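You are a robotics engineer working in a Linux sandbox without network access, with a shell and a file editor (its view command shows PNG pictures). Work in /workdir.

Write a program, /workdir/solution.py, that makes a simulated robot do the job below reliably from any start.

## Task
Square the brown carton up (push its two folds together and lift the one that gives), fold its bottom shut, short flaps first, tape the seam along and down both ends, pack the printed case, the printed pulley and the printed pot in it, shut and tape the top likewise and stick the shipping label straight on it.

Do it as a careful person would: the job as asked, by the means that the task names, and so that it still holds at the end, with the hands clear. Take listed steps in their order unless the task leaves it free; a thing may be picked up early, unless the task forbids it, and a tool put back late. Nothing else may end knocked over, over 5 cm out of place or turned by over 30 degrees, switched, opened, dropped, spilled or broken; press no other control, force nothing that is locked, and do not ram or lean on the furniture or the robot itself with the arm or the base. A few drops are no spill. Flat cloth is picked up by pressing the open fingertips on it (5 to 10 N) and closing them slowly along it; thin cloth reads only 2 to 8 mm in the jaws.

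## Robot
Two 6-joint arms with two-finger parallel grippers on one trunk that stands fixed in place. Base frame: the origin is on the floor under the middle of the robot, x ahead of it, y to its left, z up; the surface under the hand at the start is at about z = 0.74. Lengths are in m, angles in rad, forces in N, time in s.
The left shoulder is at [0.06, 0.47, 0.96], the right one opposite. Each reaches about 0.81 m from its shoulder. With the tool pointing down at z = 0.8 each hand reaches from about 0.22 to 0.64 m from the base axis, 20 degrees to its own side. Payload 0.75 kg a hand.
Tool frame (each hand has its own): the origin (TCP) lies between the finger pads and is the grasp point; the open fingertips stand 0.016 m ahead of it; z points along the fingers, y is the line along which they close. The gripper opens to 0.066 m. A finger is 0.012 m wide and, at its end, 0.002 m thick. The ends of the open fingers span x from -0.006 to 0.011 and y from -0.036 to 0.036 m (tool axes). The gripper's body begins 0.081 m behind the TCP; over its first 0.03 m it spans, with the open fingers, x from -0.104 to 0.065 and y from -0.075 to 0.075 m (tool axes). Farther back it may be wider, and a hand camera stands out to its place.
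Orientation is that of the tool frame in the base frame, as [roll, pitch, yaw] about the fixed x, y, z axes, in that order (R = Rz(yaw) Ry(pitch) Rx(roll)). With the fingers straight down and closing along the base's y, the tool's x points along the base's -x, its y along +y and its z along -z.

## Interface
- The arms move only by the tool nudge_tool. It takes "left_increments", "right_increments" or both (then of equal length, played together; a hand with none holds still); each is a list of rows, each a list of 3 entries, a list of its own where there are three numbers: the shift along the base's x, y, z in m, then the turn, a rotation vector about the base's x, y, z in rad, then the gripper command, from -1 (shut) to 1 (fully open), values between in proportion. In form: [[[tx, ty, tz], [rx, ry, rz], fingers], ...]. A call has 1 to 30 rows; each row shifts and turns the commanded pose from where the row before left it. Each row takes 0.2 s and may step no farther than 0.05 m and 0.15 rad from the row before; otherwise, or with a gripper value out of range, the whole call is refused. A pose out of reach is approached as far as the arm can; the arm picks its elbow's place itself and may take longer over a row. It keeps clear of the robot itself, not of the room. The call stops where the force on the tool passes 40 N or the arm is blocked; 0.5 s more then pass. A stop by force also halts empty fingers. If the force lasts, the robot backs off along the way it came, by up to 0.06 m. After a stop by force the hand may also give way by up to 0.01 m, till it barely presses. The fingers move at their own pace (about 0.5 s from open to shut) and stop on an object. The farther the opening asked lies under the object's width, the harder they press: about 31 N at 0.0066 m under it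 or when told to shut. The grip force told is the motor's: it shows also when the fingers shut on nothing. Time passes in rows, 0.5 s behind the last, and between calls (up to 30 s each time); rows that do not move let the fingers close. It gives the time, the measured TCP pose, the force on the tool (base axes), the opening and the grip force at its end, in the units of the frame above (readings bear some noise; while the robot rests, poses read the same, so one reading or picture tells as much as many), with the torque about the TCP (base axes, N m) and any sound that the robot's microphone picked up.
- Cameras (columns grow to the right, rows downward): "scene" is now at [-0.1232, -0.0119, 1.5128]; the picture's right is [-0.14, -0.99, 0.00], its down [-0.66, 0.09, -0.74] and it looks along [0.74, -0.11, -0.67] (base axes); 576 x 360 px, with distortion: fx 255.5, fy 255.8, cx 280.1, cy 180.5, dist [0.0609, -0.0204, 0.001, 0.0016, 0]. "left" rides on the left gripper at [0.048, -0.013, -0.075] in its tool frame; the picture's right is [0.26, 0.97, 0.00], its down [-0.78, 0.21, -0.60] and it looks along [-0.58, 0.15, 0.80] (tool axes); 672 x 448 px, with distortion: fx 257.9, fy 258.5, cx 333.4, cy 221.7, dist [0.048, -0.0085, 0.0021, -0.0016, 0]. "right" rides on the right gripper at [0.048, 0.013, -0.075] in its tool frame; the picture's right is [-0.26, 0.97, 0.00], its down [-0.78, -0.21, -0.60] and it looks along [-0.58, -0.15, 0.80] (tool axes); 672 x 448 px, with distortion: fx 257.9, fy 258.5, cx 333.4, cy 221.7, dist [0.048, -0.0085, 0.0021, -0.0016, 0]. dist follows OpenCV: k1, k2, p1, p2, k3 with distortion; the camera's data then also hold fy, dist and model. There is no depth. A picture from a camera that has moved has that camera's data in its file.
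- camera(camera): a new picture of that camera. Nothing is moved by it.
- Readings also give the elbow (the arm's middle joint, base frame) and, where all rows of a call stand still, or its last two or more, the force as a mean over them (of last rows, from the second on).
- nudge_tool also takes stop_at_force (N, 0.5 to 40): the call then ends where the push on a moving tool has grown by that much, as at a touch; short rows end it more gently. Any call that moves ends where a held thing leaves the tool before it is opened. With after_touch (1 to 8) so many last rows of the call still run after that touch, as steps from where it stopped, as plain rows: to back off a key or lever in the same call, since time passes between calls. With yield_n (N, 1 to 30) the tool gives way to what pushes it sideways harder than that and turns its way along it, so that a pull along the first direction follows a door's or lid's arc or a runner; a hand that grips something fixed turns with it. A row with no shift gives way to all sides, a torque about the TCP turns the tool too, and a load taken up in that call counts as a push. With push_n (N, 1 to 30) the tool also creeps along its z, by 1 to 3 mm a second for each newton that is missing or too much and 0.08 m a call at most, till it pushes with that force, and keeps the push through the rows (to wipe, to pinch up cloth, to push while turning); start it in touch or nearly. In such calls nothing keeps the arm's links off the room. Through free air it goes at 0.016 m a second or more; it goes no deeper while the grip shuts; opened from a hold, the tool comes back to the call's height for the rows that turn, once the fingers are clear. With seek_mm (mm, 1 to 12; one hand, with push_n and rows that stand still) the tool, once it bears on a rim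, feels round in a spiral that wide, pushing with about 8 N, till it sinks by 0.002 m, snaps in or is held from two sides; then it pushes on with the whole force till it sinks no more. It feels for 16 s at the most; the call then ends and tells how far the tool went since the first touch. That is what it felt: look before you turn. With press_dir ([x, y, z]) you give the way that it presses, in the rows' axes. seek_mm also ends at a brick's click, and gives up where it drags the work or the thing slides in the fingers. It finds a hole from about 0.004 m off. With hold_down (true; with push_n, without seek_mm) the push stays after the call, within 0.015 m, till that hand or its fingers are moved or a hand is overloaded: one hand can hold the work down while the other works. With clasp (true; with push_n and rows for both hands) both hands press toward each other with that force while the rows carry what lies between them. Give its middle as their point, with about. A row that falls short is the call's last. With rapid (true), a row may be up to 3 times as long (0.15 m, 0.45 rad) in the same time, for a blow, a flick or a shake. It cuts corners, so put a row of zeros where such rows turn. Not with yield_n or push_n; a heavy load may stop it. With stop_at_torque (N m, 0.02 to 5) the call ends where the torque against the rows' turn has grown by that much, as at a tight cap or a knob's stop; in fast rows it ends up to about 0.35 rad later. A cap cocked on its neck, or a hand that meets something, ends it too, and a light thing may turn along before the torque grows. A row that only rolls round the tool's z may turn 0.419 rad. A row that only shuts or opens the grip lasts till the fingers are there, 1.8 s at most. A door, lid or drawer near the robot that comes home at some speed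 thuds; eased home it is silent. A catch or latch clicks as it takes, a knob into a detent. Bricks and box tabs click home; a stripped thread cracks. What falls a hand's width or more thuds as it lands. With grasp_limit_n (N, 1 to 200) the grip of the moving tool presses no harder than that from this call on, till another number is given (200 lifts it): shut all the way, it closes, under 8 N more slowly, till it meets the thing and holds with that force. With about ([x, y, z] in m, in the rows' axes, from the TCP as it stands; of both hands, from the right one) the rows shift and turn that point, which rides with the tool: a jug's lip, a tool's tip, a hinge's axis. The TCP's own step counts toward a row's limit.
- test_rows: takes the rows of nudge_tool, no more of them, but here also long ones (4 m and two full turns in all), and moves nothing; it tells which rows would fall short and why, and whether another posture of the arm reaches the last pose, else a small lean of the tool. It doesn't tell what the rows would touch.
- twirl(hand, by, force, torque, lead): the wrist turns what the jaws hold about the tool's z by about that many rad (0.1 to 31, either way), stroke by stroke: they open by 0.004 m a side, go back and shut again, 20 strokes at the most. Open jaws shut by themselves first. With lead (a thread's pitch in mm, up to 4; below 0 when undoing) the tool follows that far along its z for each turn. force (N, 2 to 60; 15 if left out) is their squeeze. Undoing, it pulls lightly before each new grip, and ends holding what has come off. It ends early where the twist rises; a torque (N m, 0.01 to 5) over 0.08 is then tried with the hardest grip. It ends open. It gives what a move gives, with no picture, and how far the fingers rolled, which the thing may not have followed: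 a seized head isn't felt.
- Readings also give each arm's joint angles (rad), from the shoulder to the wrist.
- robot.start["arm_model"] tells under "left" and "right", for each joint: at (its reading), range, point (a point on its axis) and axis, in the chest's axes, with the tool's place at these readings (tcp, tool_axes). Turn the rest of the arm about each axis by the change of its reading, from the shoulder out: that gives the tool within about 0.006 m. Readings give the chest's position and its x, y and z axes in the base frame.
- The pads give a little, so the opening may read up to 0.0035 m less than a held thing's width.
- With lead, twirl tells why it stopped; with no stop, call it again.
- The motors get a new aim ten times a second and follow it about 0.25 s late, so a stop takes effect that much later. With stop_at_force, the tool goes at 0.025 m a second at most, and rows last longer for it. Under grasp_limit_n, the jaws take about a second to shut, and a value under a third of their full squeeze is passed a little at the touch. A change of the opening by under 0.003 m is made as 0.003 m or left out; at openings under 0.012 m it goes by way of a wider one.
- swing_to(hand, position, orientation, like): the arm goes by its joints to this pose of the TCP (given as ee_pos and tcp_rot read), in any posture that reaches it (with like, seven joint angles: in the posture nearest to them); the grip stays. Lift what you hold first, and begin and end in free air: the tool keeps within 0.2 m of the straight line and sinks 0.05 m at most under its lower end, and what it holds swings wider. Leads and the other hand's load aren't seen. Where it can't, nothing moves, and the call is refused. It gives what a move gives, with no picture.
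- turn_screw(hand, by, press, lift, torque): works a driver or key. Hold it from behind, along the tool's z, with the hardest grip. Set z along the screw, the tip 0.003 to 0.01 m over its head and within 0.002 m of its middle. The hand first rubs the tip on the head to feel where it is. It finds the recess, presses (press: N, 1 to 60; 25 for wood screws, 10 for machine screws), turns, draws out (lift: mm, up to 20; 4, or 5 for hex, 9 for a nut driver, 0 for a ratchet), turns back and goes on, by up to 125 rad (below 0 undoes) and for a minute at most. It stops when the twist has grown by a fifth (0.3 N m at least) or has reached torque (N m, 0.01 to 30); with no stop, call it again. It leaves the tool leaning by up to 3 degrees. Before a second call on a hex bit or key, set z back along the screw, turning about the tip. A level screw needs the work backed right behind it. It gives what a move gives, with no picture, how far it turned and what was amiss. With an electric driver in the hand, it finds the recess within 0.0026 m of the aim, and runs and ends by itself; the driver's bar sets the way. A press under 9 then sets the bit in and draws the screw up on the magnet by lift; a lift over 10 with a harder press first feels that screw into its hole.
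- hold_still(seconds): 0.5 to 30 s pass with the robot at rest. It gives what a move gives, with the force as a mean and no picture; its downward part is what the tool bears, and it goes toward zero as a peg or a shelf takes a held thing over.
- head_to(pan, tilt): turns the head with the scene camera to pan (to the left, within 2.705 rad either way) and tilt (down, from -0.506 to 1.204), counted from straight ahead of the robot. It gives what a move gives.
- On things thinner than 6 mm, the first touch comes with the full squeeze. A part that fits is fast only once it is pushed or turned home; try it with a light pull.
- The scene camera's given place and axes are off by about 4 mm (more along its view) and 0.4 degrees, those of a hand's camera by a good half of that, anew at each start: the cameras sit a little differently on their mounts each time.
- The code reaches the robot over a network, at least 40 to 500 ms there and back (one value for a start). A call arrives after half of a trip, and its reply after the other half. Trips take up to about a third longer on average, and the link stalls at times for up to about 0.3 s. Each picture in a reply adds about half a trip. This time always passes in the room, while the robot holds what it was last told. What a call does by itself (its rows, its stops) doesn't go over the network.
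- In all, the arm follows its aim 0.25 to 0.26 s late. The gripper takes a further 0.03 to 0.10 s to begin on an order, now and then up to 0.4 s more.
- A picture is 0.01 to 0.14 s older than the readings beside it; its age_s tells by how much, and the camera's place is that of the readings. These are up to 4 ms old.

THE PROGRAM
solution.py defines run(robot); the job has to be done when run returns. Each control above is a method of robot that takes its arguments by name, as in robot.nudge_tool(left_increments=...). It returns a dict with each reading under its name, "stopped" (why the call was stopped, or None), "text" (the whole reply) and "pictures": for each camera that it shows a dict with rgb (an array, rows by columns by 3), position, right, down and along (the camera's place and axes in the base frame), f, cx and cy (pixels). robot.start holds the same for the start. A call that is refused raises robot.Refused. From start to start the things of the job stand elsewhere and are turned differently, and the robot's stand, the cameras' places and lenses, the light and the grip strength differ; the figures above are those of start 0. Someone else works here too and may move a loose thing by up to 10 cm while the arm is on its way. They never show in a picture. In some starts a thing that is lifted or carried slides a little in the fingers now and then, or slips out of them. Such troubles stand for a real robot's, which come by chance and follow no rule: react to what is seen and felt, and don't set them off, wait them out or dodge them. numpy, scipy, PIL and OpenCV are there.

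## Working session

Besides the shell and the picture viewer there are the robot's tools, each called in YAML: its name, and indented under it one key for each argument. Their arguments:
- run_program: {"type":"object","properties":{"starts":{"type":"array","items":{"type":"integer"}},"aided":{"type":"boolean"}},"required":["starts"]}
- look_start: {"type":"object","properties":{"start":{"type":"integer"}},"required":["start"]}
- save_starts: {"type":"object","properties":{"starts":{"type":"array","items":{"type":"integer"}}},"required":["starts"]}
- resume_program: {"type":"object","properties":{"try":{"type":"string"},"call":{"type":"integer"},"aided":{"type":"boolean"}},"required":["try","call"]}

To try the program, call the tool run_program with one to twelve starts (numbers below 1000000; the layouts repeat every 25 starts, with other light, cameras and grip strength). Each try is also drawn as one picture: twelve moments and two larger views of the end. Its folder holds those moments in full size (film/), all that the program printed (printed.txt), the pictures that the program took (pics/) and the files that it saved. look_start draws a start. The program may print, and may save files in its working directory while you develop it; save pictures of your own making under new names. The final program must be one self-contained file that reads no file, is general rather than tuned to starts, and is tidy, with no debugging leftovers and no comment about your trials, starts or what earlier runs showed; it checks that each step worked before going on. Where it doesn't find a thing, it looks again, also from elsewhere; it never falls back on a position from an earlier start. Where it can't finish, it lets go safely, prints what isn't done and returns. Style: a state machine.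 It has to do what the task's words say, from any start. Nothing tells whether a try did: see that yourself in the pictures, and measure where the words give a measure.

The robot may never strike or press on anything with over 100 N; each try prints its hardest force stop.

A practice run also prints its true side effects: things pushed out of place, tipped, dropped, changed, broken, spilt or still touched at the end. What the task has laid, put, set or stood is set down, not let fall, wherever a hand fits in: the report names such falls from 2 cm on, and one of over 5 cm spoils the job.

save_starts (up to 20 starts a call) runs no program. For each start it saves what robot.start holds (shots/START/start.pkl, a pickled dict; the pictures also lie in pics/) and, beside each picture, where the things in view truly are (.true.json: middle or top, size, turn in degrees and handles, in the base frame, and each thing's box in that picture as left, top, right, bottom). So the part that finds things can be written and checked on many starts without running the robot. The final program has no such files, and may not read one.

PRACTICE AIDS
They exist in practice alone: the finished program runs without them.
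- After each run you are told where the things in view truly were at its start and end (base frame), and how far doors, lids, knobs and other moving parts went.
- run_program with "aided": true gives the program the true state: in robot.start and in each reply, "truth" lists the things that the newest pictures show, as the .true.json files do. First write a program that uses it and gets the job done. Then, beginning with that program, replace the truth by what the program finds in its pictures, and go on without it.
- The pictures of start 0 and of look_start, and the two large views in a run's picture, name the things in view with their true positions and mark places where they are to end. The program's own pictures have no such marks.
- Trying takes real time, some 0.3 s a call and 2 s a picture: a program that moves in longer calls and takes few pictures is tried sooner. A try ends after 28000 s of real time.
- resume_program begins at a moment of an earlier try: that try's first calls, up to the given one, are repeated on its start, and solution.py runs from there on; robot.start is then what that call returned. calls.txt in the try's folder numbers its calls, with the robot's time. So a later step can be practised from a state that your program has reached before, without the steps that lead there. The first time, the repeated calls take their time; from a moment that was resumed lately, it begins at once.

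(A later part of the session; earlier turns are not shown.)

```bash
cd /workdir && cat /tmp/x.py && cat dev/build.sh && cat dev/hooks.py && wc -l src/* && cat src/a_base.py src/b_arm.py
```

```text
def run(robot):
    full(robot)
#!/bin/bash
cd /workdir; cat src/*.py dev/hooks.py "$@" > solution.py; python3 -m py_compile solution.py

# ======== development hooks (not part of the final program)
import pickle, os, time
from PIL import Image
np.set_printoptions(precision=3, suppress=True, linewidth=200)
class Spy:
    def __init__(s, robot, n=0):
        s.r=robot; s.start=robot.start; s.n=n; s.Refused=robot.Refused; s.T={}; s.seen=set(); s.last=robot.start; s.note(robot.start)
    def note(s,r):
        for t in r.get('truth',[]) or []: s.T[t['name'].replace('brown carton ','')]=t
        if r.get('truth') is not None: s.seen={t['name'].replace('brown carton ','') for t in r['truth']}
        if 'left_ee_pos' in r: s.last=r
    def __getattr__(s,name):
        f=getattr(s.r,name)
        def call(**k):
            try: r=f(**k)
            except s.Refused as e: print('  REFUSED',name,e); raise
            s.n+=1; s.note(r)
            for l in r['text'].split('\n'):
                if name!='camera' and l and not l.startswith(('heard: rip','left_','right_','time_s','chest','head pan','left joints','right joints','stopped in','stops so far')): print(f'  #{s.n}>>',l[:200])
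            if name=='camera':
                c=k['camera']; p=r['pictures'][c]; f_=f'{s.n:03d}_{c[0]}'
                Image.fromarray(p['rgb']).save(f_+'.png')
                pickle.dump(dict(pic=p,truth=r.get('truth'),T=s.T,r={k:v for k,v in s.last.items() if k not in('pictures','truth','text','arm_model')}),open(f_+'.pkl','wb'))
            return r
        return call
def true_carton(T,seen=None):
    """centre, R, shear"""
    S={k:v for k,v in T.items() if seen is None or k in seen}
    th=S['left wall']['now'] if 'left wall' in S else 180-S['back wall']['now'] if 'back wall' in S else S['right wall']['now'] if 'right wall' in S else 90
    e=vec(np.cos(rad(th)),0,np.sin(rad(th))); P=[];Q=[];D=[];E=[]; f=-0.075*e
    M={'front':(f,0.0505,-X),'back':(f+0.15*e,0.0505,X),'left':(f+0.075*e-0.11*X,0.0465,e),'right':(f+0.075*e+0.11*X,0.0465,-e)}
    for s_,(p,hv,ax) in M.items():
        for n,sg in (('bottom',-1),('top',1)):
            t=S.get(f'{s_} {n} flap')
            if t: P.append(p+sg*hv*Y); Q.append(t['pivot']); D.append(-sg*ax); E.append(t['axis'])
    if len(P)<2: return None
    for n in ('left wall','back wall'):
        if n in S: D.append(-Y); E.append(S[n]['axis'])
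    P,Q,D,E=map(np.array,(P,Q,D,E))
    R=Rotation.align_vectors(np.vstack([Q-Q.mean(0),0.05*E]),np.vstack([P-P.mean(0),0.05*D]))[0].as_matrix()
    return Q.mean(0)-R@P.mean(0),R,th
def mm(v): return (1e3*np.asarray(v)).round().astype(int)
START=int(os.getcwd().split('start')[-1].split('_')[0]) if 'start' in os.getcwd() else -1
def fmt(x):
    if isinstance(x,(float,np.floating)): return f'{x:.3g}'
    if isinstance(x,np.ndarray): return str(mm(x))
    if isinstance(x,dict) and 'centre' in x: return f"T{mm(x['centre'])}y{x['yaw']:.0f}t{x['tilt']}"
    if isinstance(x,Carton): return f'C{mm(x.centre)[:2]}y{deg(x.yaw):.0f}s{x.shear:.0f}'
    return str(x)
def truth_line(j):
    r=j.body.robot; t=true_carton(r.T,r.seen)
    if not t: return ''
    c,R,th=t; o=f' T:{mm(c)} y{deg(bearing(R[:,0])):.0f} s{th:.0f} u_z{R[2,0]:.2f} v_z{R[2,1]:.2f}'
    for n in ('bottom','top'):
        a=[r.T[k]['now'] if k in r.seen else None for k in [f'{s} {n} flap' for s in('left','right','front','back')]]
        if any(x and abs(x)>4 for x in a): o+=' '+n[0].upper()+'/'.join('?' if x is None else f'{x:.0f}' for x in a)
    return o
def note(j,*what):
    b=j.body; print(f'#{b.robot.n}',*map(fmt,what),truth_line(j) if what[-1] is not None else '')
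Job.note=note
def feel(j,tag,hs=HANDS):
    b=j.body; j.note(tag,*[f'{h[0]}:lag{mm(b.lag(h))} F{b.force(h).round().astype(int)}' for h in hs])
_picture=Body.picture
def picture(b,camera):
    v=_picture(b,camera); f=f'{b.robot.n:03d}_{camera[0]}.pkl'; d=pickle.load(open(f,'rb')); d['pose']=v.p,v.R; d['gains']=b.gains.get(camera,1.0); pickle.dump(d,open(f,'wb')); return v
Body.picture=picture
def checkpoint(j,state):
    r=j.body.robot; j.body.robot=None; pickle.dump((state,r.n,r.T,dump(j)),open(f'ck_{r.n}.pkl','wb')); j.body.robot=r; print(f'== #{r.n} t={r.last["time_s"]:.0f} {state}')
def dump(o):
    if type(o).__name__ in ('Job','Body','Arm','Room','Carton','View','Hold'): return ('obj',type(o).__name__,dump(o.__dict__))
    if isinstance(o,dict): return {k:dump(v) for k,v in o.items() if k not in('truth','arm_model')}
    if isinstance(o,(list,tuple)): return type(o)(dump(v) for v in o)
    return o
def undump(o):
    if isinstance(o,tuple) and len(o)==3 and isinstance(o[0],str) and o[0]=='obj':
        x=object.__new__(globals()[o[1]]); x.__dict__.update(undump(o[2])); return x
    if isinstance(o,dict): return {k:undump(v) for k,v in o.items()}
    if isinstance(o,(list,tuple)): return type(o)(undump(v) for v in o)
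    return o
def begin(robot,resume=None):
    spy=Spy(robot); j=Job(spy); state='survey'
    if resume:
        state,spy.n,T,d=pickle.load(open(f'/workdir/runs/{resume[0]}/ck_{resume[1]}.pkl','rb')); spy.T={**T,**spy.T}
        old=undump(d)
        for h,a in old.body.arms.items():
            for k,v in j.body.arms[h].__dict__.items():
                if k not in a.__dict__ or (k=='load' and not isinstance(a.load,tuple)): setattr(a,k,v)
        if old.carton: old.carton=old.carton.but()
        old.body.robot=spy; j.body.__dict__.update(old.body.__dict__); old.body=j.body; j.__dict__.update(old.__dict__)
    return j,state
def steps(j,state,until=None,limit=3):
    count={}; fails=0
    while state and state!=until:
        count[state]=count.get(state,0)+1
        if count[state]>7 or fails>limit: print('GIVE UP',state); return None
        try: state=getattr(j,state)()
        except (Failed,j.body.robot.Refused) as e:
            print('!! FAILED',j.body.robot.n,state,e); fails+=1; state='recover'
        checkpoint(j,state)
    return state
_take=Body.take
def take(b,reply):
    _take(b,reply)
    with open('log.pkl','ab') as f:
        for h,a in b.arms.items():
            if a.sent is not None and not reply.get('stopped'): pickle.dump((h,a.sent,a.q-a.offset,reply[h+'_ft_force'],reply[h+'_moment'],a.way),f)
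Body.take=take

def true_gun(j):
    G=j.body.robot.T['red tape gun']; c=vec(*G['centre']); d=vec(*G['handles'][0])-c
    gy=-j.body.where('right')[1][:,1]
    R1=Rotation.align_vectors([unit(d),0.01*gy],[unit([-0.094,-0.016,0]),0.01*Y])[0].as_matrix()
    C=[turn(d,a)@R1 for a in rad(np.arange(-20,20,0.5))]
    k=np.argmin([abs(deg(np.arccos(R[2,2]))-G['tilt'])+0.03*abs(i*0.5-20) for i,R in enumerate(C)])
    return c,C[k]
def gshow(j,tag,snap=True):
    b=j.body; r=b.robot
    if snap: b.picture('scene')
    o=f'#{r.n} {tag}'; tc=true_carton(r.T,r.seen); p,R=b.where('right'); K=j.carton
    m=p+R@j.hold.roller-K.lid; g0=b.goal('right'); g=g0[0]+g0[1]@j.hold.roller-K.lid; B=np.array([-K.u,K.n,Z])
    if snap: o+=f' goal{mm(B@g)} read{mm(B@m)}'
    if tc and 'red tape gun' in r.seen:
        c,Rc,th=tc; u=unit(Rc[:,0]*LEVEL); u=u*np.sign(u@K.u); n=np.cross(Z,u); g,G=true_gun(j); x=g+G@ROLLER-c-0.054*Z; gi=G.T@R[:,2]
        o+=f" true{mm([-x@u,x@n,x[2]])} lean{deg(np.arctan2(G[:,0]@u,-G[2,0])):.0f} side{deg(np.arcsin(G[2,2])):.0f} yaw{deg(np.arcsin(G[:,2]@u)):.0f} piv{deg(np.arctan2(gi[0],-gi[2])):.0f}"+(f" C{mm(B@(c-K.centre))[:2]}y{deg(wrap(bearing(u)-K.yaw)):.0f}" if snap else '')
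    print(o,*b.heard); b.heard=[]
def cshow(j,tag):
    b=j.body; r=b.robot; b.picture('scene'); t=true_carton(r.T,r.seen); o=f'#{r.n} {tag} span{j.span():.3f}'
    if t:
        c,R,th=t; o+=f' c{mm(c)} y{deg(bearing(R[:,0])):.0f} uz{R[2,0]:.2f} wz{R[2,2]:.2f} s{th:.0f}'
        for h in HANDS:
            p,S=b.where(h); o+=f' {h[0]}:'+''.join(str(mm(R.T@(p+S@vec(0.004,y,0.016)-c))) for y in (-0.034,0.034))+f'F{(R.T@b.force(h)).round().astype(int)}'
    print(o)
def resync(j,n):
    b=j.body; b.take(b.robot.start); b.robot.n=n
    for a in b.arms.values(): a.goal=a.q; a.push=np.zeros(3); a.way=np.zeros(6); a.sent=a.pose(a.q-a.offset)
def true_roller(j):
    r=j.body.robot; c,Rc,th=true_carton(r.T,r.seen); u=unit(Rc[:,0]*LEVEL); u=u*np.sign(u@j.carton.u); n=np.cross(Z,u); g,G=true_gun(j); x=g+G@ROLLER-c-0.054*Z
    return vec(-x@u,x@n,x[2])
def centre_roller(j,gain=0.6):
    e=true_roller(j)[1]; j.hold.roller=j.hold.roller+gain*e*j.body.goal('right')[1].T@j.carton.n
import builtins, traceback
def print(*a):
    s=' '.join(map(str,a))
    with open('log.txt','a') as f: f.write(s+'\n')
    if s.startswith(('!!','GIVE','Not done','END')): builtins.print(s[:160])
def full(robot,resume=None,until=None,limit=4,prep=None):
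    j,st=begin(robot,resume)
    if prep: st=prep(j) or st
    try: print('END',steps(j,st,until,limit))
    except Exception: print('!! CRASH',traceback.format_exc()[-150:]); print(' ',traceback.format_exc())
   88 src/a_base.py
  306 src/b_arm.py
  137 src/c_view.py
  158 src/d_carton.py
  169 src/e_things.py
   52 src/f_room.py
  312 src/g_paths.py
  775 src/h_job.py
 1997 total
"""Squares up a flat carton, tapes its bottom, packs three parts, tapes its top and labels it."""
import itertools

import cv2
import numpy as np
from scipy import ndimage, optimize
from scipy.spatial.transform import Rotation

X, Y, Z = np.eye(3)
LEVEL = np.array([1.0, 1.0, 0.0])
HANDS = ("left", "right")
TABLE = 0.74
TIP = np.array([0.004, 0.0, 0.016])     # middle of the fingertips' ends, tool frame
rad, deg, norm = np.radians, np.degrees, np.linalg.norm


class Failed(Exception):
    """A step did not have the result it should have."""


# ---------------------------------------------------------------- geometry

def vec(*values):
    return np.array(values, float)


def unit(v):
    return np.asarray(v, float) / norm(v)


def heading(angle):
    return vec(np.cos(angle), np.sin(angle), 0)


def bearing(v):
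    return float(np.arctan2(v[1], v[0]))


def wrap(angle, period=2 * np.pi):
    return (angle + period / 2) % period - period / 2


def spin(rotvec):
    return cv2.Rodrigues(np.asarray(rotvec, float))[0]


def turn(axis, angle):
    return spin(unit(axis) * angle)


def rotvec(R):
    return Rotation.from_matrix(R).as_rotvec()


def axes(z, x):
    """Rotation with this z axis, and its x axis as near to x as can be."""
    z = unit(z)
    x = unit(x - z * (x @ z))
    return np.column_stack([x, np.cross(z, x), z])


def tilted(way, degrees):
    """Tool leaning from straight down toward a level direction, camera underneath."""
    a = rad(degrees)
    return axes(way * np.sin(a) - Z * np.cos(a), -way * np.cos(a) - Z * np.sin(a))


def tip_at(point, R, tip=TIP):
    """Tool pose that puts a point of the tool at a point of the room."""
    return point - R @ tip, R


def shifted(pose, by):
    return pose[0] + by, pose[1]


def between(a, b, f):
    return a[0] + (b[0] - a[0]) * f, spin(rotvec(b[1] @ a[1].T) * f) @ a[1]


def about_y(a):
    c, s = np.cos(a), np.sin(a)
    return np.array([[c, 0, s], [0, 1, 0], [-s, 0, c]])


def about_z(a):
    c, s = np.cos(a), np.sin(a)
    return np.array([[c, -s, 0], [s, c, 0], [0, 0, 1]])


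# ---------------------------------------------------------------- arms

class Arm:
    """Kinematics of one arm, and the allowance that its soft, sticky joints need.

    Joint angles are counted about +z, +y, +y, +z, +y, +z of the upright arm.
    """
    JOINTS = [0, 1, 3, 4, 5, 6]
    FRICTION = vec(0.0033, 0.017, 0.008, 0.0038, 0.0055, 0.004)     # rad that a joint trails
    SAG = vec(0, 0.045, 0.015, 0.05, 0.02, 0)                       # rad for each metre of lever
    GIVE = vec(0.008, 0.004, 0.0045, 0.024, 0.014, 0.06)            # rad for each N m

    def __init__(self, name, model, chest):
        self.name = name
        mirror = np.sign(model["axis"][0][2])
        self.signs = vec(mirror, 1, 1, mirror, 1, mirror)
        self.limits = np.sort(np.array(model["range"])[self.JOINTS] * self.signs[:, None])
        points = np.array(model["point"])[self.JOINTS] + chest
        self.shoulder = points[1]
        upper = points[2] - points[1]
        self.upper = norm(upper)
        self.crook = np.arctan2(norm(upper[:2]), upper[2]) - model["at"][1]
        self.fore = norm(points[4] - points[2])
        self.hand = norm(np.array(model["tcp"]) + chest - points[4])
        self.goal = self.q = self.sent = None       # wanted joints, reached joints, commanded pose
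        self.way = np.zeros(6)                      # last direction of each joint
        self.trim = np.zeros(6)
        self.offset = np.zeros(6)                   # true joints less read joints
        self.mount = np.zeros(6)                    # shift and turn of the hand's camera
        self.load = 0.0, TIP                        # weight carried, and its place in the tool's axes
        self.push, self.point = np.zeros(3), TIP    # force to bring to bear, and where
        self.grip = 1.0

    def chain(self, q):
        """Tool pose, and the 6 x 6 Jacobian about the TCP."""
        base = about_z(q[0])
        elbow = self.shoulder + base @ about_y(q[1] + self.crook)[:, 2] * self.upper
        fore = base @ about_y(q[1] + q[2])
        wrist = elbow + fore[:, 2] * self.fore
        rolled = fore @ about_z(q[3])
        R = rolled @ about_y(q[4]) @ about_z(q[5])
        p = wrist + R[:, 2] * self.hand
        lines = np.array([Z, base[:, 1], base[:, 1], fore[:, 2], rolled[:, 1], R[:, 2]])
        points = np.array([self.shoulder, self.shoulder, elbow, wrist, wrist, wrist])
        return (p, R), np.vstack([np.cross(lines, p - points).T, lines.T])

    def pose(self, q=None):
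        return self.chain(self.goal if q is None else q)[0]

    def solve(self, pose, bend):
        """Joints for a pose, or an array of them, with the wrist bent to this side; NaN if out of reach."""
        p, R = pose
        x, y, z = np.moveaxis(p - R[..., 2] * self.hand - self.shoulder, -1, 0)
        cos = (x * x + y * y + z * z - self.upper ** 2 - self.fore ** 2) / (2 * self.upper * self.fore)
        elbow = np.arccos(np.where(np.abs(cos) < 1, cos, np.nan))
        pan = np.arctan2(y, x)
        lift = np.arctan2(np.hypot(x, y), z) - np.arctan2(self.fore * np.sin(elbow), self.upper + self.fore * cos)
        c0, s0, c, s = (f(a)[..., None] for a in (pan, lift + elbow) for f in (np.cos, np.sin))
        ahead, aside = c0 * R[..., 0, :] + s0 * R[..., 1, :], c0 * R[..., 1, :] - s0 * R[..., 0, :]
        under, along = c * ahead - s * R[..., 2, :], s * ahead + c * R[..., 2, :]
        return np.stack([pan, lift - self.crook, elbow + self.crook,
                         np.arctan2(bend * aside[..., 2], bend * under[..., 2]),
                         bend * np.arccos(np.clip(along[..., 2], -1, 1)),
                         np.arctan2(bend * along[..., 1], -bend * along[..., 0])], -1)

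    def resting(self, bend=1):
        """Joints that hold the hand high up and out of the head's view."""
        q = self.solve((vec(0.33, 0.45 * np.sign(self.shoulder[1]), 1.16), tilted(X, 25)), 1)
        return q if bend > 0 else np.r_[q[:2] + (-0.15, 0.75), q[2] - 0.1, 0, -0.3, q[5]]

    def follow(self, poses, q):
        """Joints along a dense path that begins at q."""
        path = self.solve(tuple(map(np.array, zip(*poses))), np.sign(q[4]))
        return np.unwrap(np.vstack([q, path]), axis=0)[1:]

    def margin(self, path):
        """Least distance (rad) of joints from their limits, a straight elbow and a straight wrist."""
        least = np.minimum(np.minimum(path - self.limits[:, 0], self.limits[:, 1] - path).min(-1),
                           np.minimum(path[..., 2] - self.crook - 0.3, np.abs(path[..., 4]) - 0.1))
        return np.nan_to_num(least, nan=-1.0).min(0)

    def margins(self, poses, shifts=np.zeros((1, 3))):
        """The margins along a path for the two bends of the wrist, for each shift of the path."""
        p, R = map(np.array, zip(*densify(poses, 0.05, 0.2)))
        return np.array([self.margin(np.unwrap(self.solve((p[:, None] + shifts, R[:, None]), bend), axis=0))
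                         for bend in (1, -1)])

    def camera(self, view, offset, mount):
        """Where the hand's camera was for a picture, given the errors of the joints and its mount."""
        (p0, R0), (p, R) = self.pose(view.joints), self.pose(view.joints + offset)
        return (p + R @ (R0.T @ (view.given[0] - p0) + mount[:3]),
                R @ spin(mount[3:]) @ R0.T @ view.given[1])

    def command(self, q, last):
        """The pose to command so that the arm, coming from `last`, gets to q."""
        self.way = np.clip(self.way + (q - last) / 0.003, -1, 1)
        (_, R), J = self.chain(q)
        torque = sum(np.r_[force, np.cross(R @ point, force)] @ J
                     for force, point in ((self.load[0] * Z, self.load[1]), (self.push, self.point)))
        q = q + self.FRICTION * self.way + self.SAG * J[2] + self.GIVE * torque + self.trim
        return self.pose(np.clip(q - self.offset, self.limits[:, 0] + 0.005, self.limits[:, 1] - 0.005))


def densify(poses, step=0.03, angle=0.12):
    dense = [poses[0]]
    for a, b in zip(poses, poses[1:]):
        n = int(max(norm(b[0] - a[0]) / step, norm(rotvec(b[1] @ a[1].T)) / angle)) + 1
        dense += [between(a, b, (i + 1) / n) for i in range(n)]
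    return dense


class Body:
    """Moves the two arms and keeps the newest readings."""

    def __init__(self, robot):
        self.robot = robot
        chest = np.array(robot.start["chest position"], float)
        self.arms = {h: Arm(h, robot.start["arm_model"][h], chest) for h in HANDS}
        self.heard = []
        self.gains = {}                             # colour balance of each camera
        self.head = None                            # corrected pose of the head's camera
        self.take(robot.start)
        for arm in self.arms.values():
            arm.goal, arm.sent = arm.q, arm.pose(arm.q)

    def take(self, reply):
        self.reply = {k: v for k, v in reply.items() if k != "pictures"}
        for h, arm in self.arms.items():
            arm.q = np.array(reply[h + "_joint angles"])[Arm.JOINTS] * arm.signs + arm.offset
        for line in reply["text"].splitlines():
            if line.startswith("heard:"):
                self.heard += [word.strip() for word in line[6:].split(",")]

    def where(self, hand):
        return self.arms[hand].pose(self.arms[hand].q)

    def goal(self, hand):
        return self.arms[hand].pose()

    def lag(self, hand):
        """How far the fingertips stand off the place they were sent to."""
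        (p, R), (p0, R0) = self.where(hand), self.goal(hand)
        return p + R @ TIP - p0 - R0 @ TIP

    def width(self, hand):
        return self.reply[hand + "_gripper_width"]

    def force(self, hand):
        return np.array(self.reply[hand + "_ft_force"])

    def play(self, paths, grip=None, push=None, **options):
        """Runs joint paths, one row each 0.2 s. A shorter path waits at its end.

        Meanwhile the hands' pushes change evenly to those given.
        """
        for h, value in (grip or {}).items():
            self.arms[h].grip = value
            paths.setdefault(h, [self.arms[h].goal])
        for h in push or {}:
            paths.setdefault(h, [self.arms[h].goal] * 4)
        count = max(len(path) for path in paths.values())
        rows = {h: [] for h in paths}
        for i in range(count):
            steps = {}
            for h, path in paths.items():
                arm = self.arms[h]
                q = path[min(i, len(path) - 1)]
                arm.push = arm.push + ((push or {}).get(h, arm.push) - arm.push) / (count - i)
                aim = arm.command(q, arm.goal)
                steps[h] = aim[0] - arm.sent[0], rotvec(aim[1] @ arm.sent[1].T)
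                arm.goal, arm.sent = q, aim
            n = int(max(max(norm(d) / 0.049, norm(a) / 0.148) for d, a in steps.values())) + 1
            for h, (d, a) in steps.items():
                rows[h] += [[(d / n).tolist(), (a / n).tolist(), float(self.arms[h].grip)]] * n
        for i in range(0, len(rows[h]), 30):
            self.take(self.robot.nudge_tool(
                **{h + "_increments": r[i:i + 30] for h, r in rows.items()}, **options))
            if self.reply["stopped"] or "out of reach" in self.reply["text"]:
                for h in paths:
                    arm = self.arms[h]
                    arm.goal, arm.sent = arm.q, arm.pose(arm.q - arm.offset)
                    arm.way, arm.push = np.zeros(6), np.zeros(3)
                raise Failed("an arm was stopped: %s" % (self.reply["stopped"] or "out of reach"))

    def move(self, left=None, right=None, step=0.03, angle=0.11, grip=None, **options):
        """Straight lines through poses; the hands reach their nth poses together."""
        ways = {h: [w] if isinstance(w, tuple) else list(w)
                for h, w in zip(HANDS, (left, right)) if w is not None}
        last = {h: self.goal(h) for h in ways}
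        dense = {h: [] for h in ways}
        for k in range(max(map(len, ways.values()), default=0)):
            aim = {h: w[min(k, len(w) - 1)] for h, w in ways.items()}
            n = int(max(max(norm(aim[h][0] - last[h][0]) / step,
                            norm(rotvec(aim[h][1] @ last[h][1].T)) / angle) for h in ways)) + 1
            for h in ways:
                dense[h] += [between(last[h], aim[h], (i + 1) / n) for i in range(n)]
            last = aim
        paths = {h: self.arms[h].follow(dense[h], self.arms[h].goal) for h in ways}
        for h, path in paths.items():
            if self.arms[h].margin(path) < -0.05:
                raise Failed("the %s arm cannot follow its path" % h)
        self.play(paths, grip, **options)

    def shift(self, hand, by, **options):
        self.move(**{hand: shifted(self.goal(hand), by)}, **options)

    def grip(self, **values):
        self.play({}, values)

    def press(self, **forces):
        self.play({}, push=forces)

    def settle(self, *hands, tolerance=0.002):
        """In free air: learns what the arms still lack, and makes it up."""
        for attempt in range(3):
            off = [h for h in hands if norm(self.lag(h)) > tolerance]
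            if not off:
                return
            for h in off:
                arm = self.arms[h]
                error = arm.goal - arm.q
                wrong = np.abs(error) > 0.002
                # a joint that merely ran on at the end of a quick move tells nothing
                arm.trim = np.clip(arm.trim + 0.8 * error * wrong * ((error * arm.way > 0) | (attempt > 0)),
                                   -0.08, 0.08)
                arm.way = np.where(wrong, np.sign(error), arm.way)
            self.play({h: [self.arms[h].goal] for h in off})

    def touch(self, *hands, way=-Z, step=0.0025, most=0.025):
        """Steps on until the hands bear on something."""
        free = {h: self.lag(h) @ way for h in hands}
        for _ in range(int(most / step)):
            before = {h: self.lag(h) @ way for h in free}
            self.move(**{h: shifted(self.goal(h), step * way) for h in free})
            now = {h: self.lag(h) @ way for h in free}
            free = {h: max(free[h], now[h]) for h in free
                    if (before[h] - now[h] < 0.6 * step or min(free[h], 0) - now[h] < 0.003)
                    and -self.force(h) @ way < 17}
            if not free:
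                return
        raise Failed("nothing was felt where something should be")

    def swing(self, hand, q):
        """By the robot's own planner; the only way to bend the wrist to its other side."""
        arm = self.arms[hand]
        p, R = arm.pose(q - arm.offset)
        way = np.sign(q - arm.q)
        self.take(self.robot.swing_to(
            hand=hand, position=p.tolist(), orientation=Rotation.from_matrix(R).as_euler("xyz").tolist(),
            like=np.insert(q * arm.signs, 2, 0).tolist()))
        arm.goal, arm.sent, arm.way = q, (p, R), way
        if np.abs(arm.q - q).max() > 0.3:
            raise Failed("the %s arm did not reach its posture" % hand)

    def posture(self, hand, poses):
        """The joints at the first pose from which the whole path can be followed best."""
        arm = self.arms[hand]
        margin, bend = max(zip(arm.margins(poses)[:, 0], (1, -1)),
                           key=lambda m: min(m[0], 0.2) + 0.1 * (m[1] * arm.goal[4] > 0 and m[0] > 0))
        if margin < -0.05:
            raise Failed("the %s arm cannot reach there" % hand)
        return arm.solve(poses[0], bend)

    def route(self, hand, q):
        """Joint path to q: the fingertips go straight while the wrist joints turn evenly."""
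        arm = self.arms[hand]
        q0, p0, p1 = arm.goal, arm.pose()[0], arm.pose(q)[0]
        n = int(max(np.abs(q - q0)[3:].sum() / 0.2, np.abs(q - q0).max() / 0.11, norm(p1 - p0) / 0.04)) + 2
        path = []
        for f in np.arange(1, n + 1) / n:
            now = q0 + (q - q0) * f
            for _ in range(4):
                (p, _), J = arm.chain(now)
                J = J[:3, :3]
                now[:3] += J.T @ np.linalg.solve(J @ J.T + 1e-3 * np.eye(3), p0 + (p1 - p0) * f - p)
                now[2] = max(now[2], min(q0[2], q[2], 0.7))
            path.append(now)
        return path

    def go(self, grip=None, **targets):
        """Through free air to joint postures, or to the beginning of paths."""
        paths = {}
        for h, target in targets.items():
            q = target if isinstance(target, np.ndarray) else self.posture(
                h, [target] if isinstance(target, tuple) else target)
            arm = self.arms[h]
            if q[4] * arm.goal[4] < 0:
                self.play({h: self.route(h, arm.resting(arm.goal[4]))})
                self.swing(h, arm.resting(q[4]))
            paths[h] = self.route(h, q)
        self.play(paths, grip)

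    def rest(self, *hands):
        self.go(**{h: self.arms[h].resting() for h in hands or HANDS})

    def picture(self, camera):
        view = View(self.robot.camera(camera=camera)["pictures"][camera], self.gains.get(camera, 1.0))
        if camera in HANDS:
            arm = self.arms[camera]
            view.joints = arm.q - arm.offset
            view.p, view.R = arm.camera(view, arm.offset, arm.mount)
        elif self.head is not None:
            view.p, view.R = self.head
        return view
```

```bash
cd /workdir && cat src/h_job.py | sed -n 1,420p
```

```text
# ---------------------------------------------------------------- the job

# Camera place, the point on the table it looks at (y toward the hand's own side), and roll.
SURVEY = (((0.30, 0.38, 1.08), (0.42, 0.36), 0.0), ((0.44, 0.38, 1.05), (0.55, 0.32), -0.3),
          ((0.44, 0.24, 1.08), (0.44, 0.34), 0.8), ((0.48, 0.32, 1.06), (0.50, 0.18), -1.3),
          ((0.47, 0.17, 1.06), (0.62, 0.08), -0.4), ((0.41, 0.12, 1.06), (0.45, -0.12), -1.3),
          ((0.28, 0.14, 1.07), (0.38, 0.10), 0.1), ((0.30, 0.24, 1.10), (0.55, 0.16), -0.1))


class Job:
    def __init__(self, robot):
        self.body = Body(robot)
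        self.room = Room()
        self.carton = None
        self.parts = {}
        self.gun = self.gun_home = self.hold = self.label = None
        self.taped = 0                  # how many of the carton's ends are taped shut
        self.carries = None             # the name of the part in the left hand
        self.unpacked, self.slot_side = list(SLOTS), 1

    def survey(self):
        body = self.body
        for h in HANDS:
            body.swing(h, body.arms[h].resting())
        body.take(body.robot.head_to(pan=0, tilt=0.85))
        views = []
        for stops in zip(SURVEY, SURVEY[4:] + SURVEY[:4]):
            body.go(**{h: surveying(h, *stop) for h, stop in zip(HANDS, stops)})
            views += [(h, body.picture(h)) for h in HANDS]
        body.rest()
        scene = body.picture("scene")
        for camera in HANDS + ("scene",):
            body.gains[camera] = balance([view for h, view in views + [("scene", scene)] if h == camera])
        counts = calibrate(body.arms, views)
        rough, strength = find_flat_carton(scene)
        self.carton, fine = locate([view for _, view in views], rough, 0.018, 3)
        R = about_z(self.carton.yaw - rough.yaw)
        body.head = scene.p, scene.R = self.carton.centre + R @ (scene.p - rough.centre), R @ scene.R
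        self.note("survey", counts, strength, fine, self.carton.centre - rough.centre)
        self.room.front, back = table_limits(scene)
        self.room.put("leaflet", vec(back + 0.1, 0, 0), 0, (0.2, 1.2), 1.0)
        self.note_things(scene)
        return "place_flat"

    def note_things(self, scene):
        """Notes where the things stand that the hands and the carton must keep clear of."""
        room = self.room
        self.gun = find_gun(scene) or self.gun
        if self.gun:
            middle, yaw = self.gun
            room.put("gun handle", middle + about_z(yaw) @ HANDLE, yaw, (0.125, 0.03), TABLE + 0.045)
            room.put("gun roll", middle + about_z(yaw) @ HUB, yaw, (0.1, 0.1), TABLE + 0.058)
            room.put("gun roller", middle + about_z(yaw) @ ROLLER, yaw, (0.04, 0.04), TABLE + 0.058)
        middle, yaw, score = find_feeder(scene)
        self.note("feeder", middle, score, None)
        if score > 0.75:
            self.label = middle, yaw
            room.put("feeder", middle + 0.026 * heading(yaw), yaw, (0.12, 0.12), FEEDER_TOP)
            room.put("label", middle, yaw, LABEL_SIZE, FEEDER_TOP)
        row = [found[0] for found in (find_part(scene, name) for name in PART_SIZES) if found]
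        if len(row) == 3 and "board" not in room.boxes:
            room.put("board", np.mean(row, 0), bearing(row[0] - row[2]), (0.3, 0.13), PART_FOOT)
        for name in self.unpacked:
            self.see_part(scene, name)

    def see_part(self, view, name):
        found = find_part(view, name)
        if found and "board" in self.room.boxes and not self.room.covers("board", found[0]):
            found = find_part(view, name, TABLE)
        if found and self.carton.up > 0 and self.room.beside(self.carton).covers("carton", found[0]):
            return None
        if found:
            self.parts[name] = foot, yaw = found
            self.room.put(name, foot, yaw, PART_SIZES[name], foot[2] + PART_SIZES[name][2])
        return found

    def reach(self, moves, shifts=np.zeros((1, 3))):
        """1 where the arms can follow these (hand, path) pairs with ease, below 0 where not at all."""
        ease = np.ones(len(shifts))
        for hand, path in moves:
            left = ease > -0.3
            ease[left] = np.minimum(ease[left], self.body.arms[hand].margins(path, shifts[left]).max(0) / 0.2)
        return ease

    def choose_place(self, plan, near, yaws, options=(None,), check=lambda carton: 1):
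        """The best place for a piece of work, as near to a given one as is easy: (carton, option, ease)."""
        places = grid(vec(0.44, -0.02, 0), X, Y, (0.24, 0.36), 0.01).reshape(-1, 3)
        found = []
        for yaw, (rank, option) in itertools.product([near.yaw, *rad(yaws)], enumerate(options)):
            carton = near.but(yaw=yaw)
            points, moves = plan(carton, option)
            away = np.vstack([places - near.foot * LEVEL, np.zeros(3)])
            on_table = (points[:, 0].min() + np.ptp(points[:, 0]) / 4 + away[:, 0] - self.room.front) / 0.03
            ease = np.minimum(self.reach(moves, away), on_table)
            away, ease = away[ease > -0.25], ease[ease > -0.25]
            points = np.vstack([points] + [gripper_points(path) for _, path in moves])
            ease = np.minimum(ease, self.room.clearance(points, away) / 0.015)
            way = norm(away, axis=1) + 0.15 * abs(wrap(yaw - near.yaw))
            price = 1.5 * way + (0.1 + 0.25 * (near is self.carton)) * (way > 0) + 0.03 * rank
            found += [(ease[k], price[k], carton.centre + away[k], yaw, option) for k in np.flatnonzero(ease > -0.4)]
        best, most = None, -np.inf
        for ease, price, place, yaw, option in sorted(found, key=lambda f: f[1] - f[0])[:400]:
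            if ease - price > most:
                carton = near.but(place=place, yaw=yaw)
                ease = min(ease, check(carton))
                if ease > -0.4 and ease - price > most:
                    best, most = (carton, option, ease), ease - price
        if not best:
            raise Failed("there is no place for the carton within reach")
        return best

    def drag_way(self, goal):
        """The places that the carton passes on its way to a goal, and the ease of that way."""
        now = self.carton
        if self.is_at(goal):
            return [], 1
        ways, paths = [], towing_paths if now.up and self.taped < 2 else drag_paths
        for aside in (np.zeros(3), -0.03 * X, 0.04 * Y - 0.02 * X, 0.04 * Y, -0.03 * Y):
            stops = [now.but(place=now.centre + (goal.centre - now.centre) * f + aside * min(1, 4 * f, 4 - 4 * f),
                             yaw=now.yaw + wrap(goal.yaw - now.yaw) * f) for f in np.linspace(0, 1, 9)]
            ease = min(1, self.room.clearance(np.vstack([c.outline() for c in stops[1:]])) / 0.01 + 0.7)
            ways.append((stops, min(ease, *self.reach(paths(stops).items())) if ease > 0 else ease))
            if ways[-1][1] >= 1:
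                break
        return strongest(ways)

    def plan_opening(self):
        return self.choose_place(opening, self.carton, np.arange(-125, -80, 6), (0.1, 0.07, 0.13),
                                 lambda flat: self.drag_way(flat)[1])

    def plan_closing(self, near, check):
        return self.choose_place(closing, near, np.arange(-45, -9, 5), check=check)

    def plan_packing(self, near, check=lambda carton: 1):
        return self.choose_place(packing, near, np.arange(-65, 0, 10), (1, -1), lambda carton: min(
            check(carton), *(self.pick_way(name, carton)[1] + 0.5 for name in self.unpacked)))

    def pick_way(self, name, carton):
        """The best way for the left hand to lean at a part, as (direction, degrees), and its ease."""
        place, yaw = self.parts[name]
        if name != "case":
            yaw = bearing(from_shoulder("left", place))
        room = self.room.beside(carton)
        best = None, -np.inf
        for angle, lean in itertools.product((0, 180) if name == "case" else (0, 30, -30, 60, -60, 90, -90), (25, 15, 35)):
            way, price = (heading(yaw + rad(angle)), lean), abs(lean - 25) / 30
            if 1 - price > best[1]:
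                path = picking_path(name, place, *way, self.slot_side)
                ease = min(room.clearance(gripper_points(path), but=(name, "board")) / 0.01,
                           *self.reach([("left", path)]))
                best = strongest([best, (way, ease - price)])
        return best

    def plan_labelling(self):
        """The way to take the label, as (grasp, pitch), and a place for the carton that suits it."""
        def ease(way, room):
            points = gripper_points(densify(peeling_path(self.label, *way)))
            return min(room.clearance(points, but=("label", "feeder", "leaflet")), points[:, 2].min() - TABLE) / 0.015

        def worth(way):
            free = min(ease(way, self.room), *self.reach([("right", peeling_path(self.label, *way))]))
            stays = min(ease(way, self.room.beside(self.carton)), *self.reach(labelling(self.carton, way[0])[1]))
            return free + 0.4 * max(stays, 0) - 0.01 * way[1] - 0.003 * abs(way[0][0] - 25)

        way = max(itertools.product(itertools.product((15, 25, 35, 45), (1, -1)), (18, 25, 33, 42)), key=worth)
        return way, self.choose_place(
            labelling, self.carton, np.arange(-40, 11, 10), way[:1],
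            lambda carton: min(ease(way, self.room.beside(carton)), self.drag_way(carton)[1]))[0]

    def see_carton(self, *guesses, shears=(0,)):
        """Finds the carton, shaped like one of the guesses: near them, else farther off."""
        views = [self.body.picture("scene")]
        for reach, swing in ((0.035, 10), (0.14, 40)):
            carton, strength = strongest(locate(views, guess, reach, swing, shears) for guess in guesses or [self.carton])
            self.note("see", carton, strength)
            if strength > 0.34:
                self.carton = carton
                return carton
        raise Failed("the carton is not to be seen as it should be")

    def check_carton(self):
        """A last look, past the hands, before they close in."""
        views = [self.body.picture("scene")]
        near, strength = locate(views, self.carton, 0.009, 4)
        self.note("check", near.centre - self.carton.centre, deg(near.yaw - self.carton.yaw), strength)
        if strength < 0.4:
            far, more = locate(views, self.carton, 0.12, 30)
            self.note("far", far.centre - self.carton.centre, deg(far.yaw - self.carton.yaw), more)
            if more > strength + 0.04:
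                self.carton = far
                raise Failed("the carton has been moved")

    def drag(self, goal):
        """Slides the flat or the sealed carton to a place, under the fingertips of both hands."""
        body, stops = self.body, self.drag_way(goal)[0]
        above, on = drag_paths(stops, 0.028), drag_paths(stops, -0.009)
        body.go(grip=dict(left=-1, right=-1), **{h: [shifted(above[h][0], 0.06 * Z)] + on[h] for h in HANDS})
        body.move(**{h: above[h][0] for h in HANDS})
        body.settle(*HANDS)
        self.check_carton()
        body.move(**{h: on[h][0] for h in HANDS}, step=0.012)
        body.move(**on, step=0.012)
        body.move(**{h: above[h][-1] for h in HANDS})
        body.rest()
        self.see_carton(goal, stops[0])

    def place_flat(self):
        goal, self.slide, ease = self.plan_opening()
        self.note("goal", goal, self.slide, ease)
        if self.is_at(goal):
            return "open_up"
        self.drag(goal)
        return "open_up" if self.is_at(goal, 0.012) else "place_flat"

    def is_at(self, goal, within=1e-6):
        return norm(goal.centre - self.carton.centre) + 0.1 * abs(wrap(goal.yaw - self.carton.yaw)) < within

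    def open_up(self):
        """Pushes the folds together, lifts the right one, and goes well past square, for the card springs back."""
        body, arm, u = self.body, self.body.arms["right"], self.carton.u
        carton = self.carton.but(place=self.carton.centre - 0.012 * u)
        rise = dict(left=0.0, right=0.0)

        def poses(hand, *stages):
            return [shifted(fold_poses(carton, self.slide, *stage)[hand], rise[hand] * Z) for stage in stages]

        def height(hand, stage):
            return (body.where(hand)[0] - poses(hand, stage)[0][0])[2]

        now = carton.shear
        body.go(grip=dict(left=0.2, right=0.2), **dict(opening(carton, self.slide)[1][:2]))
        body.move(left=poses("left", (now, 0, 0.025)), right=poses("right", (now, 0.04, 0.025)))
        body.settle(*HANDS)
        self.check_carton()
        body.move(left=poses("left", (now, 0, 0.004)), right=poses("right", (now, 0.04)), step=0.006)
        body.touch(*HANDS[:1 + (now < 8)])
        rise["left"] = height("left", (now,))
        feel(self, "touch")
        rise["right"] = height("right", (now,)) + 0.004 if now < 8 else 0
        change = 0.0
        for attempt in range(8):
            for gap in (0.03, 0.022, 0.014, 0.008)[attempt > 0:]:
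                body.move(right=poses("right", (now, gap)), step=0.005)
                feel(self, gap, ["right"])
                arm.trim = arm.trim + 0.5 * (arm.goal - arm.q) * (gap > 0.01)
            body.move(right=poses("right", (now, -0.002)), step=0.008)
            feel(self, "in")
            if now > 15:
                break
            body.press(left=5 * u - 2 * Z, right=-11 * u)
            flat = self.span()
            feel(self, "press")
            body.move(right=poses("right", (10,), (20,)) + [shifted(poses("right", (30,))[0], -self.slide / 6 * u)],
                      step=0.008, push=dict(right=-9 * u))
            given = flat - self.span()
            feel(self, "given %.4f" % given)
            if 0.006 < given < 0.024:
                break
            # pushed too low, the carton rises flat; too high, the fingers slip over its fold
            body.move(right=poses("right", (7, 0, 0.003)), step=0.012)
            body.move(right=poses("right", (now, 0.025, 0.012)), step=0.012, push=dict(right=0 * u))
            need = 1 if given < 0.006 else -1
            change = need * (0.001 if need * change < 0 else 0.002)
            rise["right"] += change
        else:
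            raise Failed("the carton does not give")
        rise["left"] += 0.001
        body.move(left=poses("left", (30,)), right=poses("right", (30,)), push=dict(left=7 * u))
        for shear, force, down in ((45, 7, 1), (65, 5, 1), (85, 4, 3)):
            if shear > now:
                body.move(**{h: poses(h, (shear,)) for h in HANDS}, step=0.012,
                          push=dict(left=(force + 2) * u, right=-force * u - down * Z))
                feel(self, shear)
        body.move(left=poses("left", (85, 0.03, 0.015), (85, 0.1, 0.1)), push=dict(left=0 * u))
        feel(self, "away")
        for shear in (100, 115, 125, 135):
            body.move(right=poses("right", (shear,)), step=0.012, push=dict(right=-2 * u - 3 * Z))
            feel(self, shear, ["right"])
        body.move(right=poses("right", (120,), (105,), (90,), (80, 0.01), (80, 0.03, 0.1)), step=0.015,
                  push=dict(right=0 * u))
        feel(self, "off", ["right"])
        body.rest()
        if self.see_carton(opened(carton, self.slide, 85), shears=(-20, -10, 0, 10)).shear < 68:
            raise Failed("the carton has sprung back")
        return "stand_up"

    def stand_up(self):
        body = self.body
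        goal = self.plan_closing(Carton((0.39, -0.06), rad(-30), -1, self.carton.shear),
                                 lambda carton: self.room.clearance(shape(carton)) / 0.015 - 1)[0]
        self.note("goal", goal)
        path = stand_path(self.carton, goal)
        body.go(grip=dict(left=0.6), left=path)
        body.move(left=path[1])
        body.settle("left")
        self.check_carton()
        body.move(left=path[2], step=0.015)
        body.grip(left=-1)
        feel(self, body.width("left"), ["left"])
        if body.width("left") < 0.001:
            raise Failed("the flap is not in the fingers")
        for pose in path[3:]:
            body.move(left=pose, step=0.015, angle=0.08)
            feel(self, "lift", ["left"])
        body.grip(left=0)
        self.carton = goal
        self.back_off("left")
        self.see_carton(shears=(-6, 0, 6))
        return "place_open"

    def place_open(self):
        """Tows the standing carton by a flap to where the next piece of work can be done."""
        body = self.body
        packs = self.carton.up > 0 and self.unpacked
        goal, option, ease = (self.plan_packing if packs else self.plan_closing)(
            self.carton, lambda carton: self.drag_way(carton)[1] + 0.5)
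        self.slot_side = option or self.slot_side
        stops = self.drag_way(goal)[0]
        self.note("goal", goal, ease)
        if stops:
            path = towing_paths(stops)["left"]
            body.go(grip=dict(left=1), left=[shifted(path[0], 0.075 * Z + 0.03 * self.carton.n)] + path)
            body.move(left=shifted(path[0], 0.045 * Z))
            body.settle("left")
            self.check_carton()
            body.move(left=path[0], step=0.012)
            body.grip(left=-1)
            if body.width("left") < 0.001:
                raise Failed("the flap is not in the fingers")
            body.move(left=[shifted(pose, 0.003 * Z) for pose in path], step=0.015)
            body.grip(left=0)
            self.carton = goal
            self.back_off("left")
            self.see_carton()
            if not self.is_at(goal, 0.015):
                return "place_open"
        return "seek_part" if packs else "fold_short"

    def fold_short(self):
        """Folds the short flaps in and pinches them against their walls, so that they stay down."""
        body = self.body
        paths = short_flap_paths(self.carton)
        body.go(grip=dict(left=1, right=1), **paths)
        body.move(**{h: paths[h][1] for h in HANDS})
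        body.settle(*HANDS)
        self.check_carton()
        for k in (2, 4, 6):
            body.move(**{h: paths[h][k:k + 2] for h in HANDS}, step=0.012)
            feel(self, k)
        body.grip(left=-1, right=-1)
        feel(self, "%.4f %.4f" % (body.width("left"), body.width("right")))
        body.grip(left=1, right=1)
        body.move(**{h: shifted(paths[h][-1], 0.13 * Z) for h in HANDS}, step=0.015)
        body.rest()
        self.see_carton(self.carton.folded(90, 0).but(shear=90), shears=(-4, 0, 4))
        return "fold_long"

    def fold_long(self):
        body = self.body
        (_, stop), (_, far), (_, near), (_, both) = long_flap_paths(self.carton)
        body.go(grip=dict(left=-1, right=1), left=far + both, right=stop + near)
        body.move(left=far[1], right=stop[1])
        body.settle(*HANDS)
        self.check_carton()
        body.move(right=stop[2], step=0.012)
        body.move(left=far[2:4], step=0.012)
        feel(self, "far")
        body.move(left=far[4:], step=0.012, push=dict(left=-9 * Z))
        feel(self, "far")
        body.move(right=near[:2])
        body.move(right=near[2], step=0.012, push=dict(left=-12 * Z - 4 * self.carton.n))
        body.move(right=near[3], step=0.012)
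        feel(self, "near")
        body.move(right=near[4:6], step=0.012, push=dict(left=-9 * Z, right=-11 * Z))
        feel(self, "near")
        body.move(left=both[0], push=dict(left=0 * Z))
        body.move(left=both[1], grip=dict(left=1))
        body.move(left=both[2], step=0.012, push=dict(left=-14 * Z))
        feel(self, "both")
        body.move(right=near[6:], push=dict(right=0 * Z))
        body.rest("right")
        feel(self, "held")
        self.see_carton(self.carton.folded(90, 90))
        return "take_gun"

    def take_gun(self):
        body, arm = self.body, self.body.arms["right"]
        self.gun = find_gun(body.picture("scene")) or self.gun
        body.go(grip=dict(right=1), right=gun_path(self.gun))
        self.roll_side = np.sign(arm.goal[5])
        for attempt in range(5):
            found = find_handle(body.picture("right"), self.gun[1])
            self.note("gun", found and found[0] - self.gun[0], found and deg(found[1]), body.robot.T["red tape gun"]["centre"], body.robot.T["red tape gun"]["yaw"], None)
            if not found or norm(found[0] - self.gun[0]) > 0.04:
                raise Failed("the tape gun is not under the hand")
            if attempt and norm((found[0] - self.gun[0])[:2]) < 0.008:
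                break
            self.gun = found
            path = gun_path(self.gun, self.roll_side)
            body.move(right=path[1])
            body.settle("right")
        self.gun_home = self.gun_home or self.gun
        body.move(right=path[2], step=0.012)
        body.grip(right=-1)
        self.note("gun width", body.width("right"), None)
        if not 0.018 < body.width("right") < 0.04:
            raise Failed("the tape gun is not in the fingers")
        self.hold = Hold()
        for pose in path[3:]:
            arm.load = min(Hold.WEIGHT, arm.load[0] + 1.5), self.hold.middle
            body.move(right=pose, step=0.012)
        body.move(right=swung(path[-1], self.hold.pose(self.carton, *TAPE_WAY[0]), self.roll_side))
        return "aim_gun"

    def roll(self, along, height, lean, ahead=0.0, down=0.0, step=0.008):
        """Sends the roller to a place on the track, pressing ahead or down, and gives the place it got to.

        The next step makes up for what the arm lacks, and follows the surface that it presses on.
```

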